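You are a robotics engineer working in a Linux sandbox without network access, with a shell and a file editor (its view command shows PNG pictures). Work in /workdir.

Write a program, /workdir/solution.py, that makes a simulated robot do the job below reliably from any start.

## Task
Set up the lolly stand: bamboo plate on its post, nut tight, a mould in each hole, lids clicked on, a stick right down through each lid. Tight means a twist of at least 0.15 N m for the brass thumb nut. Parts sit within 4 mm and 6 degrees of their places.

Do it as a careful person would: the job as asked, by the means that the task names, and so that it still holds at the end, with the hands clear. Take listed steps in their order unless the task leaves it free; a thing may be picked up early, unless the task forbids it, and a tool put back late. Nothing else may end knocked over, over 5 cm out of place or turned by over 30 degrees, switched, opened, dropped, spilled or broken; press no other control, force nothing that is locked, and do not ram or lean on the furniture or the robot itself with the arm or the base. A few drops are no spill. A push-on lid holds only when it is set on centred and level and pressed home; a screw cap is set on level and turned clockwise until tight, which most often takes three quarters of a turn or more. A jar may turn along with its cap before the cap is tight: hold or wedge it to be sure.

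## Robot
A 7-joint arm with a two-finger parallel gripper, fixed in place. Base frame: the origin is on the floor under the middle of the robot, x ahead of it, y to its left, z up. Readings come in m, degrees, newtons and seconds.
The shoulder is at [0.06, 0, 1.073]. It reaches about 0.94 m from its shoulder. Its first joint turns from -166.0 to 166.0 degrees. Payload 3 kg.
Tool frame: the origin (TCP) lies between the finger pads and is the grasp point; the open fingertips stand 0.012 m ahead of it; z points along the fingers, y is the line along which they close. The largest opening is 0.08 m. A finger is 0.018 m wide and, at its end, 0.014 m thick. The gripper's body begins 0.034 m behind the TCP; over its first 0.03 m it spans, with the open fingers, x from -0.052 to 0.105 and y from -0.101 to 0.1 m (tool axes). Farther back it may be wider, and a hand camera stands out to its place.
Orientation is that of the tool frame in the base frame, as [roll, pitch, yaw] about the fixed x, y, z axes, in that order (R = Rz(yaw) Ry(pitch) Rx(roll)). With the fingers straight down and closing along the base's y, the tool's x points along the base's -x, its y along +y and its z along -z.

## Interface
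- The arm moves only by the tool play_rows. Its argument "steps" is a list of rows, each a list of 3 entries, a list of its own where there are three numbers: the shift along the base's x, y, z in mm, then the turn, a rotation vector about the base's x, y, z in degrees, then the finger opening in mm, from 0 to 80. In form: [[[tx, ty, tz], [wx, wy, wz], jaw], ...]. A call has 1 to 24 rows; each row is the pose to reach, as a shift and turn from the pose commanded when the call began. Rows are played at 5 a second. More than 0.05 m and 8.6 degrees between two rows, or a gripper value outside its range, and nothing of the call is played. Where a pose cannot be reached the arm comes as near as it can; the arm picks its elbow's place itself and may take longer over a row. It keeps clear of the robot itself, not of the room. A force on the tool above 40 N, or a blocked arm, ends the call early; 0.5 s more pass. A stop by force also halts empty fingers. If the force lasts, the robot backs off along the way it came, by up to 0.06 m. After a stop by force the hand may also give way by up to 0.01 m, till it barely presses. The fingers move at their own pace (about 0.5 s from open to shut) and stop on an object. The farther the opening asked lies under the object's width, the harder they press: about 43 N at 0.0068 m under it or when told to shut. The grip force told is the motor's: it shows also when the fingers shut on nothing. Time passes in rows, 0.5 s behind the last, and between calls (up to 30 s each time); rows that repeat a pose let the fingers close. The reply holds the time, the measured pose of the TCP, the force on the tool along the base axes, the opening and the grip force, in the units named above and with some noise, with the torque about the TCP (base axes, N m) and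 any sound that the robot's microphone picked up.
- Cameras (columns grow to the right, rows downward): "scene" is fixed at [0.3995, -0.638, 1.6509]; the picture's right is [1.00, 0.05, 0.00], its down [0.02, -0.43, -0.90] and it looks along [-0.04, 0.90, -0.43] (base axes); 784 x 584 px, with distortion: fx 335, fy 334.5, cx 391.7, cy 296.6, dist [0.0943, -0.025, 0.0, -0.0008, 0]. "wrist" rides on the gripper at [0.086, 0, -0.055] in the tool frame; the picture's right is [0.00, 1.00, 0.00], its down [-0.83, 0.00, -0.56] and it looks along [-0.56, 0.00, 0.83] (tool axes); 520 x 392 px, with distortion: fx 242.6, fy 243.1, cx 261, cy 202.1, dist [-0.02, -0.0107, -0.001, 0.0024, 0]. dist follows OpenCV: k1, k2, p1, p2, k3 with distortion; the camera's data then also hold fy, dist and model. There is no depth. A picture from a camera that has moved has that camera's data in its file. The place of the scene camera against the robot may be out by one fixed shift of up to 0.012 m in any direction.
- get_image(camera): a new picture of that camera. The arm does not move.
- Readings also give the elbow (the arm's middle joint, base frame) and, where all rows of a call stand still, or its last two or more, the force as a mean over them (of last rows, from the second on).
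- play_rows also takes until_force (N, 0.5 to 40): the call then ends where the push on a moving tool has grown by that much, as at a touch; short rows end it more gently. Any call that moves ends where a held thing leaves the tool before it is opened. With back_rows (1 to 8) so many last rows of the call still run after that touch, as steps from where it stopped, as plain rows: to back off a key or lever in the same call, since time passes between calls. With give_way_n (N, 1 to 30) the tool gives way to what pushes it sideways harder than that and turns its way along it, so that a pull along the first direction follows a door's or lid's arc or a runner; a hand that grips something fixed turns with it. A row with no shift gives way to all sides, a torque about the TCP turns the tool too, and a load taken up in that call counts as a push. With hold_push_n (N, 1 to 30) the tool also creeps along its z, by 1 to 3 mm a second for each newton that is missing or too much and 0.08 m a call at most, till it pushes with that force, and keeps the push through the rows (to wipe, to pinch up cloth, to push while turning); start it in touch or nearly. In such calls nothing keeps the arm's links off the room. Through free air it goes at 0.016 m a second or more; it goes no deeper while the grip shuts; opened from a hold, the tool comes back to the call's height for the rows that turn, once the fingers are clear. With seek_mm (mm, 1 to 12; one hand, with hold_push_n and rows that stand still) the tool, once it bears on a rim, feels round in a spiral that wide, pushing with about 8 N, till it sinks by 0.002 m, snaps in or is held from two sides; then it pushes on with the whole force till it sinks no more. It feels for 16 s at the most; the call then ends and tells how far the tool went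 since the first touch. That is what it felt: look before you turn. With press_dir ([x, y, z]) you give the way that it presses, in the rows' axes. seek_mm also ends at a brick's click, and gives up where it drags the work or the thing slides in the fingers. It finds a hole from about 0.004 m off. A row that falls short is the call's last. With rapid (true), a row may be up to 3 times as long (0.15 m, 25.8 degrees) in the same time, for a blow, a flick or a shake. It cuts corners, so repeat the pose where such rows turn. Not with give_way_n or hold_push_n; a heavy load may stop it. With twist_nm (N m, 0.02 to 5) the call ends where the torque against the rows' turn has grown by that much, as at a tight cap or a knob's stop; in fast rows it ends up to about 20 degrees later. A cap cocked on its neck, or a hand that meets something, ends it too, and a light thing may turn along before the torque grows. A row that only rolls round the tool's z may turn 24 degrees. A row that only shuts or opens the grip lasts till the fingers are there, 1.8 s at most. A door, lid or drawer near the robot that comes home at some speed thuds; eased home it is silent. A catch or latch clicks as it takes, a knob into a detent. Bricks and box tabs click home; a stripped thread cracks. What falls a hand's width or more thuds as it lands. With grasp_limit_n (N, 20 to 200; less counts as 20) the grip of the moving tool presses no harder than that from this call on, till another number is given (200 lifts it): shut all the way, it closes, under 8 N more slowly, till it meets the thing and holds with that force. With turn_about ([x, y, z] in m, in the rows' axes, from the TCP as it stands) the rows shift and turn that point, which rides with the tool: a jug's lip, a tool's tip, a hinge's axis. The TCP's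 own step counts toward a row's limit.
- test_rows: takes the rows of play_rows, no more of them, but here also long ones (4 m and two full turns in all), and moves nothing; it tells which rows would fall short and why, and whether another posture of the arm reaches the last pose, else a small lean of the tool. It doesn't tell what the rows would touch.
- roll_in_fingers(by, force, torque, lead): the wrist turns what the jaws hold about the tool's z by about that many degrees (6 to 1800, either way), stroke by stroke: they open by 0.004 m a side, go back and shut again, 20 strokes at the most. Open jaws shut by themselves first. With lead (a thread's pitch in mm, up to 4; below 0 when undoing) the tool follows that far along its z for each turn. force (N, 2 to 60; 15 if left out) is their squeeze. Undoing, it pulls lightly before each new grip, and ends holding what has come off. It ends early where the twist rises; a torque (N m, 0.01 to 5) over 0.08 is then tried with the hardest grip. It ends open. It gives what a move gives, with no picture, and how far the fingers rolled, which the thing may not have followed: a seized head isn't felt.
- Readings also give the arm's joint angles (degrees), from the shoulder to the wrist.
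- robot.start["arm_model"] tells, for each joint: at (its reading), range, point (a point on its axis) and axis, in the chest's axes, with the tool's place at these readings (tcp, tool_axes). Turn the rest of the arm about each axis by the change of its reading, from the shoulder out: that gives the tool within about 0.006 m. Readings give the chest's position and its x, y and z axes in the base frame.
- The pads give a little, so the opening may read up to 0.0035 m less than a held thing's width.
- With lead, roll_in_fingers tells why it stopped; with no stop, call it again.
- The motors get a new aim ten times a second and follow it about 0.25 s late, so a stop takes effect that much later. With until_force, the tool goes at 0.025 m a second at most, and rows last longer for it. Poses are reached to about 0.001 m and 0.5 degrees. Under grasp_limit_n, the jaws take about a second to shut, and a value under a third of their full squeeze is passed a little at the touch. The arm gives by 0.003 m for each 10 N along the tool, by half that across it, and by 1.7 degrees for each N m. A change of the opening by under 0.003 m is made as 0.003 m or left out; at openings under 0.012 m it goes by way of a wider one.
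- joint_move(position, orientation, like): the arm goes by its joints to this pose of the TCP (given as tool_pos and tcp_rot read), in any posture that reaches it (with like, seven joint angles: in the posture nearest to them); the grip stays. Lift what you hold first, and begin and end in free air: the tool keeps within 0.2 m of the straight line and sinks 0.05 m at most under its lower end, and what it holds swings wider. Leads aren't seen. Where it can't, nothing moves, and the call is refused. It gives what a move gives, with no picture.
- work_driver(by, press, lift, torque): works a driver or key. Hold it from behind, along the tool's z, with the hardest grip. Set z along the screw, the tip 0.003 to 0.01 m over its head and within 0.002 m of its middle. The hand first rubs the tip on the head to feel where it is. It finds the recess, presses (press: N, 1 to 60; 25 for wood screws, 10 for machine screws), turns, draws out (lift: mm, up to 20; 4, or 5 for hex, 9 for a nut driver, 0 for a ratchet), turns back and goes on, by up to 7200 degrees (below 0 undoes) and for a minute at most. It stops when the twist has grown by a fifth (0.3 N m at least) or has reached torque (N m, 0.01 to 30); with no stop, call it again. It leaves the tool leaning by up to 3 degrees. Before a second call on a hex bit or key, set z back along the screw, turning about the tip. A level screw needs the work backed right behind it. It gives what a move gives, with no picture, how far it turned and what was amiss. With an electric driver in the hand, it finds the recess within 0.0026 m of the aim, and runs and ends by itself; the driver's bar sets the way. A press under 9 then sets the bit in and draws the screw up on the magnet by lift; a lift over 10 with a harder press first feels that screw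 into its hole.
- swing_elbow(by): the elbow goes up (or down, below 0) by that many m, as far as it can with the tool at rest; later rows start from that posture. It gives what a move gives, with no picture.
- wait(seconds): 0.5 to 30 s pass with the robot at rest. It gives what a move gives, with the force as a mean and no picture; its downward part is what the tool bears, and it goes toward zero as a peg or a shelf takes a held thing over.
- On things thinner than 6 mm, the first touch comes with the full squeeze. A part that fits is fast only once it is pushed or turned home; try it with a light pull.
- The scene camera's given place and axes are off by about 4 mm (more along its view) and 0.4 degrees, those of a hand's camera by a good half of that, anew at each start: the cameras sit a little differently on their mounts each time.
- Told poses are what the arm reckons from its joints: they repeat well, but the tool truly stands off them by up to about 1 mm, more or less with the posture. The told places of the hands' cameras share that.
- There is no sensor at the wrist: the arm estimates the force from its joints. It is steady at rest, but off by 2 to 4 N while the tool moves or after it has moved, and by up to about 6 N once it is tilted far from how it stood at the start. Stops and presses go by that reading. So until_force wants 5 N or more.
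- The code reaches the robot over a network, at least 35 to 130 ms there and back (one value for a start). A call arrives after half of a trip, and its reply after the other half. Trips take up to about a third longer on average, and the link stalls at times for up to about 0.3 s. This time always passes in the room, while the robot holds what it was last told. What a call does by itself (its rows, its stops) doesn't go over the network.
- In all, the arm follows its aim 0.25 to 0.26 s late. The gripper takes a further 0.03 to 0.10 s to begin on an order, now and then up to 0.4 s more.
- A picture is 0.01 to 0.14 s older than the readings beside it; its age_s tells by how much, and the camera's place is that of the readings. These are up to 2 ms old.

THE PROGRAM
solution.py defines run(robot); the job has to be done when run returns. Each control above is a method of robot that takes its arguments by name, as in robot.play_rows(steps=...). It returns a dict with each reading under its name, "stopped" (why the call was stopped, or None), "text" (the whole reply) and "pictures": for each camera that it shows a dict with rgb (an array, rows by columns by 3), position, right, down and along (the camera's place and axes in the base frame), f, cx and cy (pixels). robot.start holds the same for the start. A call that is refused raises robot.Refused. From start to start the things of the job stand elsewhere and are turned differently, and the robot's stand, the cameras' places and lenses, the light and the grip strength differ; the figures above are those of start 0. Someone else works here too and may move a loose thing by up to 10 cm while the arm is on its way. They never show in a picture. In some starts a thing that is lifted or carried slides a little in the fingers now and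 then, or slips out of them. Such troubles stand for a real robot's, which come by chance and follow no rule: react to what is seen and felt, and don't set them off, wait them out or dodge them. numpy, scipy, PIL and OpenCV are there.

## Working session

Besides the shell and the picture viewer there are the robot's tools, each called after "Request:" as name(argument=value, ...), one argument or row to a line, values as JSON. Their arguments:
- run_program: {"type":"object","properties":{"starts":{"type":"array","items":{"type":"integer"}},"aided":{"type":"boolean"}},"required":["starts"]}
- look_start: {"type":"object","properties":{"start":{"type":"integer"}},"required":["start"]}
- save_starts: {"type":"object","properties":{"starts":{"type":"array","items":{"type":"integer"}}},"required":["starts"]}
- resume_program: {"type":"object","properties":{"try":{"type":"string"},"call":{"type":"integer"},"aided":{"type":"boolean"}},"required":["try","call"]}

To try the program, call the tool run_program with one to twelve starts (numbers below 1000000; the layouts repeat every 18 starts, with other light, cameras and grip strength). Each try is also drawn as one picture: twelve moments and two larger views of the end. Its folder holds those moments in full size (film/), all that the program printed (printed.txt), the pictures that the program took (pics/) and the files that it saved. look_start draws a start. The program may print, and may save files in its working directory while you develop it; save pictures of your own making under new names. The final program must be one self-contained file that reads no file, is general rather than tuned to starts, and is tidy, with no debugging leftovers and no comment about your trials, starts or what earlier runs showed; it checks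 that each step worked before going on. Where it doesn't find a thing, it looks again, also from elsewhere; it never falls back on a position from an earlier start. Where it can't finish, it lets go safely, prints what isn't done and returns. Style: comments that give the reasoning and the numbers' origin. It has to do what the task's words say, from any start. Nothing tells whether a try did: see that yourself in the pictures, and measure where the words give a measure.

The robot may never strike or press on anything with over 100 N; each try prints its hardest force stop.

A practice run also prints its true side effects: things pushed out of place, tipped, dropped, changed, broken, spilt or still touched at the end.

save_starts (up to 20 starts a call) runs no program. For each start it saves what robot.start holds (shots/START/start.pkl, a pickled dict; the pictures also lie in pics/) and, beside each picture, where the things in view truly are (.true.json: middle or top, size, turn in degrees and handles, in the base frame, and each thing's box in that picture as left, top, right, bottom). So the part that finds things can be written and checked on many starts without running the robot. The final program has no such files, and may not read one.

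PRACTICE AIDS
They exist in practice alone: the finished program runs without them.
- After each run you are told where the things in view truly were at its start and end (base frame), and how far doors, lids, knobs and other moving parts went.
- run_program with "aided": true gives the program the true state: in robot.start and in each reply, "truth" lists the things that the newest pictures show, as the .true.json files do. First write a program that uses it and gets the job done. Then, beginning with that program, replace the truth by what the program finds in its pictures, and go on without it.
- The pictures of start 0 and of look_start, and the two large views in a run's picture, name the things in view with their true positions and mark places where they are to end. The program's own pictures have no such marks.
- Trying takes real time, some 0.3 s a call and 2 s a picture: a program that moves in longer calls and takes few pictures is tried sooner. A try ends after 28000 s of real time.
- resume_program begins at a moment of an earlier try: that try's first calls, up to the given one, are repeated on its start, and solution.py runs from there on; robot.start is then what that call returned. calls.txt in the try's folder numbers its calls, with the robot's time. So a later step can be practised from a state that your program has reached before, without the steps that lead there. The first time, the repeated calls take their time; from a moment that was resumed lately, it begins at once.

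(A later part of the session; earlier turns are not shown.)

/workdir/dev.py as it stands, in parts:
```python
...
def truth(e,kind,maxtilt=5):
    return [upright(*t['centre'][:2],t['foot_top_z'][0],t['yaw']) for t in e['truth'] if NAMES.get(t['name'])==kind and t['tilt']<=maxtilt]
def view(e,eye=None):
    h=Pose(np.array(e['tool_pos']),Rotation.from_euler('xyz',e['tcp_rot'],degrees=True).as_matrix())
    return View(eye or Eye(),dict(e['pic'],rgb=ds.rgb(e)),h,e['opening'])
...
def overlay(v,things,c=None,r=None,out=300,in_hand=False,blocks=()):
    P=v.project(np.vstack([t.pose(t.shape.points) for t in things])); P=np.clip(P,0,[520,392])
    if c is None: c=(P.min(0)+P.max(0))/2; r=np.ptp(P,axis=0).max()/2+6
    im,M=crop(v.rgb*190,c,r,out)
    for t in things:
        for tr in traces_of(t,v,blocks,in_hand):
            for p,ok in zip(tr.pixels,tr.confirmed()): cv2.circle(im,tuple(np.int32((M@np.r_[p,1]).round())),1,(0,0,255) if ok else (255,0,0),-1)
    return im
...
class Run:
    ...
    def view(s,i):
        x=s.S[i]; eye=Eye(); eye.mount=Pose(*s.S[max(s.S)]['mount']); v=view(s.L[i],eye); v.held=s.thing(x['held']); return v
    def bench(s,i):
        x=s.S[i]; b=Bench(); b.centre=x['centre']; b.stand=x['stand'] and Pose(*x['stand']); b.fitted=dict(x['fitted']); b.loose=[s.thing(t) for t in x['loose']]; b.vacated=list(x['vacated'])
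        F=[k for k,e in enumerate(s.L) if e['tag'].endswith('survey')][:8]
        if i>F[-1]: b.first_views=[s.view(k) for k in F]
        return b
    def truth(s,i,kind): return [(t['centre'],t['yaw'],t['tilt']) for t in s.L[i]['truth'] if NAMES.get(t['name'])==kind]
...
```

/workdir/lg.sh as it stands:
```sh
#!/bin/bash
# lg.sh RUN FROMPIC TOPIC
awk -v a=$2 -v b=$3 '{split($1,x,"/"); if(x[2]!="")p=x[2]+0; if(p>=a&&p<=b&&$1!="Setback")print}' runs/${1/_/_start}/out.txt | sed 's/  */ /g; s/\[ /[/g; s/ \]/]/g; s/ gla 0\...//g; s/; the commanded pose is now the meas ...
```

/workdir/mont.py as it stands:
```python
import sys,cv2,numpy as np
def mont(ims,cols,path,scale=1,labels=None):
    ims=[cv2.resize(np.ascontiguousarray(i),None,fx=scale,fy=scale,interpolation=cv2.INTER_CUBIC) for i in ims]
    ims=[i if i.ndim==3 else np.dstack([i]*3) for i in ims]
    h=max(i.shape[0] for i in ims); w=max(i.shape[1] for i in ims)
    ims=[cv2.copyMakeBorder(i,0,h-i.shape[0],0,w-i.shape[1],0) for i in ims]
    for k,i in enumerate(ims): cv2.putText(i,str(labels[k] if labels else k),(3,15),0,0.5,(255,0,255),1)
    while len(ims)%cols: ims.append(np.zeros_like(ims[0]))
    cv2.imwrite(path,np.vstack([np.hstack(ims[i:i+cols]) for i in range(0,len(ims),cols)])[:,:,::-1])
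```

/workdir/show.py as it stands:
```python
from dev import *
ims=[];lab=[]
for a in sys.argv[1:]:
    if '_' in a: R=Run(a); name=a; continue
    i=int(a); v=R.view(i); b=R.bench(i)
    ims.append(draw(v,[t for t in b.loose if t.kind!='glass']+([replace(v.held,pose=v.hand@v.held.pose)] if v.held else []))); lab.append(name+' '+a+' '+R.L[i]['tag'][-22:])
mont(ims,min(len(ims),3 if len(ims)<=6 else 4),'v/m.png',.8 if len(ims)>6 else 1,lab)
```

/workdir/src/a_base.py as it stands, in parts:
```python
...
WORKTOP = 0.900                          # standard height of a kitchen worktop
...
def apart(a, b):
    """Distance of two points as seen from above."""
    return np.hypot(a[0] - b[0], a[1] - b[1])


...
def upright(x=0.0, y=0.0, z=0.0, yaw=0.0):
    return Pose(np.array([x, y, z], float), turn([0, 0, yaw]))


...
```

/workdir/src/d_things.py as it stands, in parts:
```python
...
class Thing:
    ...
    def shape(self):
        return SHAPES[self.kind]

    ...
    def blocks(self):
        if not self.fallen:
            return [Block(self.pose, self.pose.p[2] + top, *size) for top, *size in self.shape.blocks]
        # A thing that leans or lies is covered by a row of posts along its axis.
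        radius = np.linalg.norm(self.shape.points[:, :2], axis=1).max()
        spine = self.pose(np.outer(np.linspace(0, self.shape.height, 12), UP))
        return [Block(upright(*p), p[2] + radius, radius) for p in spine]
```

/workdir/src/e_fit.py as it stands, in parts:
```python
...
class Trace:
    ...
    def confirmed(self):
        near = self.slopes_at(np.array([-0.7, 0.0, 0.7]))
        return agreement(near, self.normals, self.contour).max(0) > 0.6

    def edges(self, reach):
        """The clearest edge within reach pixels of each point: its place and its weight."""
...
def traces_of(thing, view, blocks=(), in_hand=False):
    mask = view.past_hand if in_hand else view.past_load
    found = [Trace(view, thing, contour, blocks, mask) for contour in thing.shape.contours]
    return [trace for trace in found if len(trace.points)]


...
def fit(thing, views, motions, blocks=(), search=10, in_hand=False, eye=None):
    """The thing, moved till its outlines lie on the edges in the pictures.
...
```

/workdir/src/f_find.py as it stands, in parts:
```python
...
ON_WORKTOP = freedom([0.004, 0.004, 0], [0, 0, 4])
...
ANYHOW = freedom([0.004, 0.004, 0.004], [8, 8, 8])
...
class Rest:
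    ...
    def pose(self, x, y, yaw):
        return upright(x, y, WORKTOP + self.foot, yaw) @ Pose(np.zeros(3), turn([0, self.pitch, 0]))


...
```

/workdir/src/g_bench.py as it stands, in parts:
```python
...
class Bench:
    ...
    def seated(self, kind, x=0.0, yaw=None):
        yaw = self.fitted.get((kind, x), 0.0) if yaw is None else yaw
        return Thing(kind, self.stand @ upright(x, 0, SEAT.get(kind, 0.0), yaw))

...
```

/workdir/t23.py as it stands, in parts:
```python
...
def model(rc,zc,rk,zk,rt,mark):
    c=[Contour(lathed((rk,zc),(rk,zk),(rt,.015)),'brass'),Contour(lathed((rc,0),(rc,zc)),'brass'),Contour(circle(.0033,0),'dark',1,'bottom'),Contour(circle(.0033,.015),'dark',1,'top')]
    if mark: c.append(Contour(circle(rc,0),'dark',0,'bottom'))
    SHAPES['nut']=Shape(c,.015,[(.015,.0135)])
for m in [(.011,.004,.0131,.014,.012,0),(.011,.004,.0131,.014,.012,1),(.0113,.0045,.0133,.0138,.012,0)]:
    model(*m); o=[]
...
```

Request:
run_program(
  starts=[0],
  aided=true,
)

```text
start 0: the program crashed; ended at 65 s after 24 calls; force stops 0; side effects: none; picture: runs/016_start0/film.png
truly, at the start (base frame, m): lolly stand middle [0.493, 0.485, 0.933], turned -44.0 degrees; bamboo plate middle [0.427, 0.414, 0.904], turned -49.0 degrees; lolly mould middle [0.25, 0.513, 0.939], turned -85.0 degrees; lolly stick middle [0.748, 0.32, 0.967], turned 45.0 degrees; lolly mould middle [0.274, 0.661, 0.939], turned -71.0 degrees; lolly stick middle [0.724, 0.344, 0.967], turned 45.0 degrees; lolly mould middle [0.38, 0.614, 0.939], turned -54.0 degrees; lolly stick middle [0.697, 0.371, 0.967], turned 45.0 degrees; lolly mould middle [0.408, 0.694, 0.939], turned -12.0 degrees; lolly stick middle [0.671, 0.397, 0.967], turned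 45.0 degrees; brass thumb nut middle [0.303, 0.428, 0.907], turned -86.0 degrees; slotted lid middle [0.575, 0.28, 0.911], turned -50.0 degrees; slotted lid middle [0.547, 0.209, 0.911], turned -54.0 degrees; slotted lid middle [0.629, 0.349, 0.911], turned -57.0 degrees; slotted lid middle [0.643, 0.231, 0.911], turned -60.0 degrees
truly, at the end (base frame, m): lolly stand middle [0.493, 0.485, 0.933], turned -44.0 degrees; bamboo plate middle [0.427, 0.414, 0.904], turned -49.0 degrees; lolly mould middle [0.25, 0.513, 0.939], turned -85.0 degrees; lolly stick middle [0.748, 0.32, 0.967], turned 45.0 degrees; lolly mould middle [0.274, 0.661, 0.939], turned -71.0 degrees; lolly stick middle [0.724, 0.344, 0.967], turned 45.0 degrees; lolly mould middle [0.38, 0.614, 0.939], turned -54.0 degrees; lolly stick middle [0.697, 0.371, 0.967], turned 45.0 degrees; lolly mould middle [0.408, 0.694, 0.939], turned -12.0 degrees; lolly stick middle [0.671, 0.397, 0.967], turned 45.0 degrees; brass thumb nut middle [0.303, 0.428, 0.907], turned -86.0 degrees; slotted lid middle [0.575, 0.28, 0.911], turned -50.0 degrees; slotted lid middle [0.547, 0.209, 0.911], turned -54.0 degrees; slotted lid middle [0.629, 0.349, 0.911], turned -57.0 degrees; slotted lid middle [0.643, 0.231, 0.911], turned -60.0 degrees; steel measuring cup middle [0.32, 0.976, 0.943], turned 104.0 degrees
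0 0 model 12.0 real 12.1 True [-0.14, 0.05, 0.07] [0.0899, 0.7306]
-30 0 model 17.9 real 15.0 True [0.11, 0.38, 0.07] [0.0902, 0.7298]
-35 0 model 28.2 real 15.0 True [-0.33, 0.31, 0.05] [0.0898, 0.7302]
-40 0 model 38.3 real 22.9 True [-0.11, 0.56, 0.03] [0.0899, 0.7299]
-45 0 model 48.1 real 32.7 True [-0.16, 0.39, 0.21] [0.0899, 0.7298]
-50 0 model 57.5 real 40.8 True [-0.15, 0.28, 0.18] [0.0898, 0.7303]
0 15 model 20.4 real 20.7 True [-0.11, 0.06, 0.01] [0.0897, 0.73]
0 25 model 25.2 real 25.5 True [-0.16, 0.27, -0.09] [0.0903, 0.7298]
0 35 model 30.7 real 29.6 True [-0.2, -0.03, 0.06] [0.0903, 0.7297]
0 -25 model 25.2 real 25.6 True [0.13, 0.26, 0.36] [0.0905, 0.7275]
0 -35 model 30.7 real 35.3 False [0.14, 0.41, 0.18] [0.0889, 0.7019]
Traceback (most recent call last):
  File "solution.py", line 1730, in run
    a.move(a.aim.raised(.13),H(z+.13,t,b),H(z+.015,t,b))
    ~~~~~~^^^^^^^^^^^^^^^^^^^^^^^^^^^^^^^^^^^^^^^^^^^^^^
  File "solution.py", line 246, in move
    stopped = self.play([self.drawn_in(pose) for pose in poses])
  File "solution.py", line 232, in play
    stopped = self.note(self.robot.play_rows(steps=self.rows(part), **options), part[-1])
                        ~~~~~~~~~~~~~~~~~~~~^^^^^^^^^^^^^^^^^^^^^^^^^^^^^^^^^^
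Refused: row 1 steps farther than a row can; nothing moved
```

```bash
cd /workdir && python - <<'E'
s=open('t23.py').read()
s=s[:s.index('for m in [')]+'''
def snug(t,V):
    w=[]
    for v in V:
        for tr in traces_of(t,v):
            px,wt=tr.edges(2.5); off=((px-tr.pixels)*tr.normals).sum(1); w+=list(wt/(1+(off/.7)**2))
    return sum(w)/(len(w)+10)
SV=[]
for d,i in [('014_0',6),('014_0',27),('014_4',26),('014_7',32),('014_8',28),('013_17',9),('013_5',6),('013_2',6)]:
    R=Run(d); V=[R.view(k) for k in range(i,i+8)]; T=[t for k in range(i,i+8) for t in R.truth(k,'nut')]
    t=Thing('nut',upright(*T[-1][0][:2],WORKTOP)); SV.append((d,i,V,t.reversed if T[-1][2]>90 else t,None))
for m in [(.011,.004,.0131,.014,.012,0),(.011,.004,.0129,.0135,.0115,0),(.0105,.005,.0131,.0135,.0115,0),(.011,.005,.0133,.0135,.0118,0)]:
    model(*m); o=[]
    for d,i,V,t,H in [x for x in D if x[4]]+SV:
        a,b=fit(t,V,ON_WORKTOP,(),5),fit(t.reversed,V,ON_WORKTOP,(),5)
        c,e=fit(t,V,ANYHOW,(),5),fit(t.reversed,V,ANYHOW,(),5)
        o.append('%s%.2f%+.2f(%+.2f)'%('U'*int(t.fallen),snug(a,V),snug(a,V)-snug(b,V),snug(c,V)-snug(e,V)))
    print(m,' '.join(o).replace('0.','.'))
'''
open('t23.py','w').write(s)
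E
OMP_NUM_THREADS=1 python t23.py
```

```text
(0.011, 0.004, 0.0131, 0.014, 0.012, 0) .67+.23(+.07) U.62+.04(-.00) .65+.18(+.06) .61+.16(+.09) .56+.14(+.11) .64+.20(+.02) .64+.20(+.04) .55+.11(+.05) .67+.19(+.08) .72+.22(+.13) .64+.17(+.01) .71+.22(+.06) .62+.17(+.04) U.68+.08(+.02) .72+.19(+.13) .67+.16(+.09) .06-.02(-.01) .50+.05(+.06) .69+.12(+.09) .66+.15(+.07)
(0.011, 0.004, 0.0129, 0.0135, 0.0115, 0) .59+.11(+.11) U.66+.06(+.09) .53+.06(+.07) .51+.06(+.07) .45+.06(+.08) .49+.05(+.05) .52+.06(+.07) .52+.09(+.04) .54+.07(+.09) .60+.09(+.09) .53+.07(+.07) .63+.10(+.11) .64+.16(+.08) U.75+.11(+.04) .70+.13(+.11) .65+.10(+.05) .06-.02(-.00) .53+.05(+.05) .71+.13(+.11) .66+.13(+.05)
(0.0105, 0.005, 0.0131, 0.0135, 0.0115, 0) .64+.23(+.12) U.61+.06(+.15) .59+.19(+.08) .57+.18(+.06) .51+.16(+.10) .57+.18(+.08) .60+.19(+.12) .57+.18(+.05) .60+.18(+.10) .63+.17(+.11) .61+.19(+.08) .69+.23(+.10) .66+.21(+.08) U.73+.13(+.04) .73+.21(+.14) .66+.15(+.08) .07-.01(-.01) .52+.07(+.07) .70+.16(+.09) .69+.18(+.08)
(0.011, 0.005, 0.0133, 0.0135, 0.0118, 0) .68+.24(+.13) U.65+.06(+.05) .65+.19(+.09) .62+.19(+.11) .56+.17(+.14) .64+.21(+.08) .66+.23(+.09) .58+.10(+.04) .66+.18(+.10) .75+.26(+.17) .66+.20(+.05) .73+.24(+.10) .61+.18(+.06) U.68+.10(+.02) .72+.19(+.14) .67+.17(+.09) .08-.01(-.01) .51+.05(+.05) .67+.13(+.11) .66+.17(+.09)
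```

```bash
cd /workdir && cat > t24.py <<'E'
from dev import *
cv2.setNumThreads(1)
ims=[];lab=[]
for d in ['014_4','014_7']:
    R=Run(d); S=[i for i,e in enumerate(R.L) if e['tag'].endswith('survey')]
    for j in range(8,len(S),8):
        I=S[j:j+8]; V=[R.view(i) for i in I]; b=R.bench(I[0]); t=b.seated('plate'); B=b.blocks(but=t)
        s=fit(t,V,ON_WORKTOP,B,5); st=b.seated('stand'); s2=fit(st,V,ON_WORKTOP,b.blocks(but=st),5)
        per=[[h for v in V for tr in traces_of(s,v,B) if tr.contour is c for h in tr.confirmed()] for c in t.shape.contours]
        print(d,I[0],len(b.fitted),'%.2f'%s.support,['%d/%d'%(sum(p),len(p)) for p in per],'foot %.2f'%s2.support,1000*(s2.pose.p-s.pose.p)[:2])
        if s.support<.5 and len(ims)<4 and d=='014_4':
            for k in (1,5): ims.append(overlay(V[k],[s],blocks=B)); lab.append(str(I[k]))
mont(ims,4,'v/m.png',1,lab)
E
OMP_NUM_THREADS=1 python t24.py
```

```text
014_4 26 1 0.98 ['292/293', '114/114', '101/101', '96/96', '94/94'] foot 0.97 [0.12 0.28]
014_4 50 2 0.98 ['342/344', '110/110', '108/108', '69/72', '85/85'] foot 0.97 [-0.1   0.06]
014_4 71 3 0.92 ['349/353', '32/76', '115/115', '115/116', '113/113'] foot 0.97 [-0.2   0.08]
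014_4 94 4 0.24 ['84/253', '0/76', '0/55', '34/93', '21/96'] foot 0.97 [-0.03  0.91]
014_4 102 4 0.33 ['134/272', '0/52', '3/55', '21/71', '23/85'] foot 0.97 [-0.4  0.1]
014_4 110 4 0.31 ['136/318', '0/63', '7/77', '39/116', '31/114'] foot 0.96 [-0.11 -0.1 ]
014_4 125 4 0.22 ['72/241', '5/65', '6/44', '27/95', '10/100'] foot 0.96 [0.87 0.14]
014_4 133 4 0.30 ['117/244', '0/43', '4/52', '18/72', '5/57'] foot 0.97 [-0.99  0.29]
014_4 141 4 0.27 ['121/268', '2/62', '11/73', '25/116', '6/75'] foot 0.95 [-0.85  0.36]
014_4 154 4 0.30 ['95/204', '3/74', '2/57', '31/88', '14/50'] foot 0.97 [0.66 0.12]
014_4 162 4 0.34 ['138/270', '4/47', '11/50', '22/71', '9/87'] foot 0.97 [-0.11 -0.27]
014_4 170 4 0.29 ['152/312', '2/62', '6/61', '27/109', '10/114'] foot 0.95 [-0.74  0.23]
014_4 181 4 0.26 ['91/253', '5/75', '5/60', '29/87', '23/97'] foot 0.97 [-0.17 -0.27]
014_4 189 4 0.34 ['140/271', '4/46', '8/49', '21/71', '8/86'] foot 0.93 [-0.14 -0.75]
014_4 197 4 0.30 ['151/312', '4/60', '5/61', '31/109', '9/113'] foot 0.91 [-0.78  0.26]
014_7 32 1 0.99 ['418/419', '87/87', '80/80', '100/100', '82/82'] foot 0.98 [-0.03 -0.43]
014_7 55 1 0.98 ['389/391', '93/94', '97/98', '97/97', '85/85'] foot 0.97 [-0.08 -0.3 ]
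014_7 78 2 0.98 ['412/414', '103/103', '119/120', '98/98', '116/117'] foot 0.98 [ 0.05 -0.37]
014_7 101 3 0.65 ['307/393', '1/47', '24/67', '69/91', '46/82'] foot 0.97 [ 0.66 -0.91]
014_7 116 3 0.62 ['223/309', '0/43', '39/81', '75/94', '41/76'] foot 0.96 [ 0.37 -0.04]
014_7 126 3 0.66 ['304/407', '3/46', '56/106', '90/99', '62/117'] foot 0.97 [ 0.39 -0.41]
014_7 140 3 0.55 ['287/390', '3/49', '22/67', '30/90', '34/83'] foot 0.96 [ 0.64 -0.47]
014_7 154 3 0.51 ['223/345', '12/78', '46/95', '42/98', '43/85'] foot 0.97 [ 0.5  -0.43]
014_7 179 4 0.83 ['337/367', '51/76', '67/107', '42/60', '101/102'] foot 0.98 [ 0.2  -0.43]
014_7 189 4 0.83 ['360/378', '25/51', '40/70', '32/59', '71/71'] foot 0.98 [ 0.6  -0.77]
014_7 211 4 0.47 ['203/332', '0/60', '50/94', '13/59', '27/74'] foot 0.96 [-1.23  0.41]
014_7 222 4 0.48 ['238/368', '1/67', '44/109', '30/71', '36/100'] foot 0.88 [-1.06  0.5 ]
014_7 230 4 0.53 ['263/375', '1/55', '29/68', '13/50', '28/73'] foot 0.95 [-0.94  0.53]
014_7 251 5 0.60 ['200/304', '0/0', '65/95', '36/63', '24/74'] foot 0.97 [-0.85  1.24]
014_7 280 7 0.56 ['207/335', '0/9', '76/103', '2/2', '23/95'] foot 0.97 [-0.3   0.87]
```

View /workdir/v/m.png

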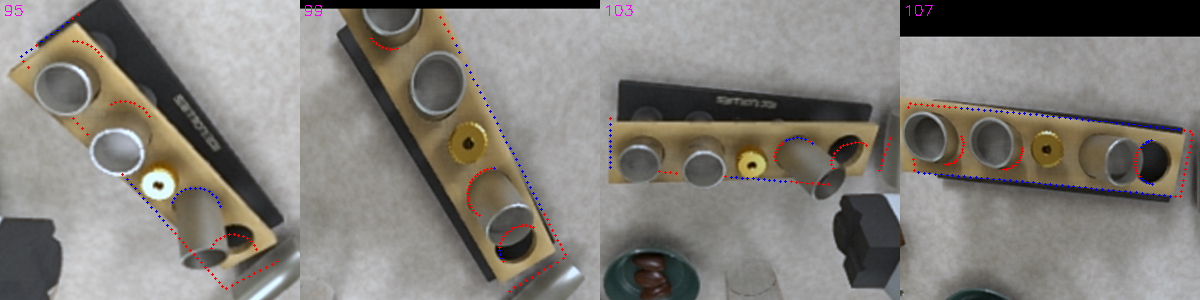

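```bash
cd /workdir && ./lg.sh 014_0 235 243 | cut -c1-120; python show.py 014_0 235 236 237 238 240 242; python - <<'E'
from dev import *
R=Run('014_0')
for i in (237,238,240,242): print(i,[(np.round(1000*np.array(t[0])).tolist(),t[1],t[2]) for t in R.truth(i,'stick') if apart(t[0],[.523,.456])<.045 or t[0][2]>1.0], 1000*R.view(i).hand.p)
E
```

```text
573/235 measured stick 0.93 moved [-0.9 0.3 0.] 153.9 lean 90.0 ERR [-0.9 -0. 0.] yaw -52.2 tilt 90
576/235 close_on dz -0.2 open 1.5
581/237 sighted 0.85 [-0. 0.6 3.] open 1.5
581/237 follow_load SLID ERR [0.8 1.5 -1.6] yaw 0.3 tilt 0
581/237 measured lid 0.92 moved [-1.4 -0.8 0.] -0.5 lean 0.0 ERR [-1.2 -0.4 0.] yaw -0.0 tilt 0
583/238 sighted 0.90 [0. -0.1 3.4] open 1.5
583/238 follow_load SLID ERR [2.6 3.2 -4.7] yaw -0.2 tilt 0
585/239 sighted 0.89 [0. -0.3 3.1] open 1.5
585/239 follow_load SLID ERR [3.9 4.7 -6.5] yaw -0.2 tilt 0
587/240 sighted 0.90 [-0. -0.1 3.1] open 1.5
587/240 follow_load SLID ERR [5.7 6.3 -8.5] yaw -0.2 tilt 0
588/240 lower stick 79.5 [-0.2, 1.4, -0.2]
590/240 lower stick 69.9 [1.2, 0.4, -0.7]
590/240 feel_in SEEK [-2.3 -2.4 69.9]
 ! the stick NOT THERE (last fit stick 0.00)
237 [([493.0, 424.0, 1115.0], -134.0, 0)] [ 484.3  415.  1171.6]
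238 [([521.0, 454.0, 1073.0], -134.0, 0)] [ 512.5  445.2 1128.9]
240 [([518.0, 451.0, 1077.0], -134.0, 0)] [ 509.3  442.4 1133.6]
242 [] [ 521.6  455.7 1085.8]
```

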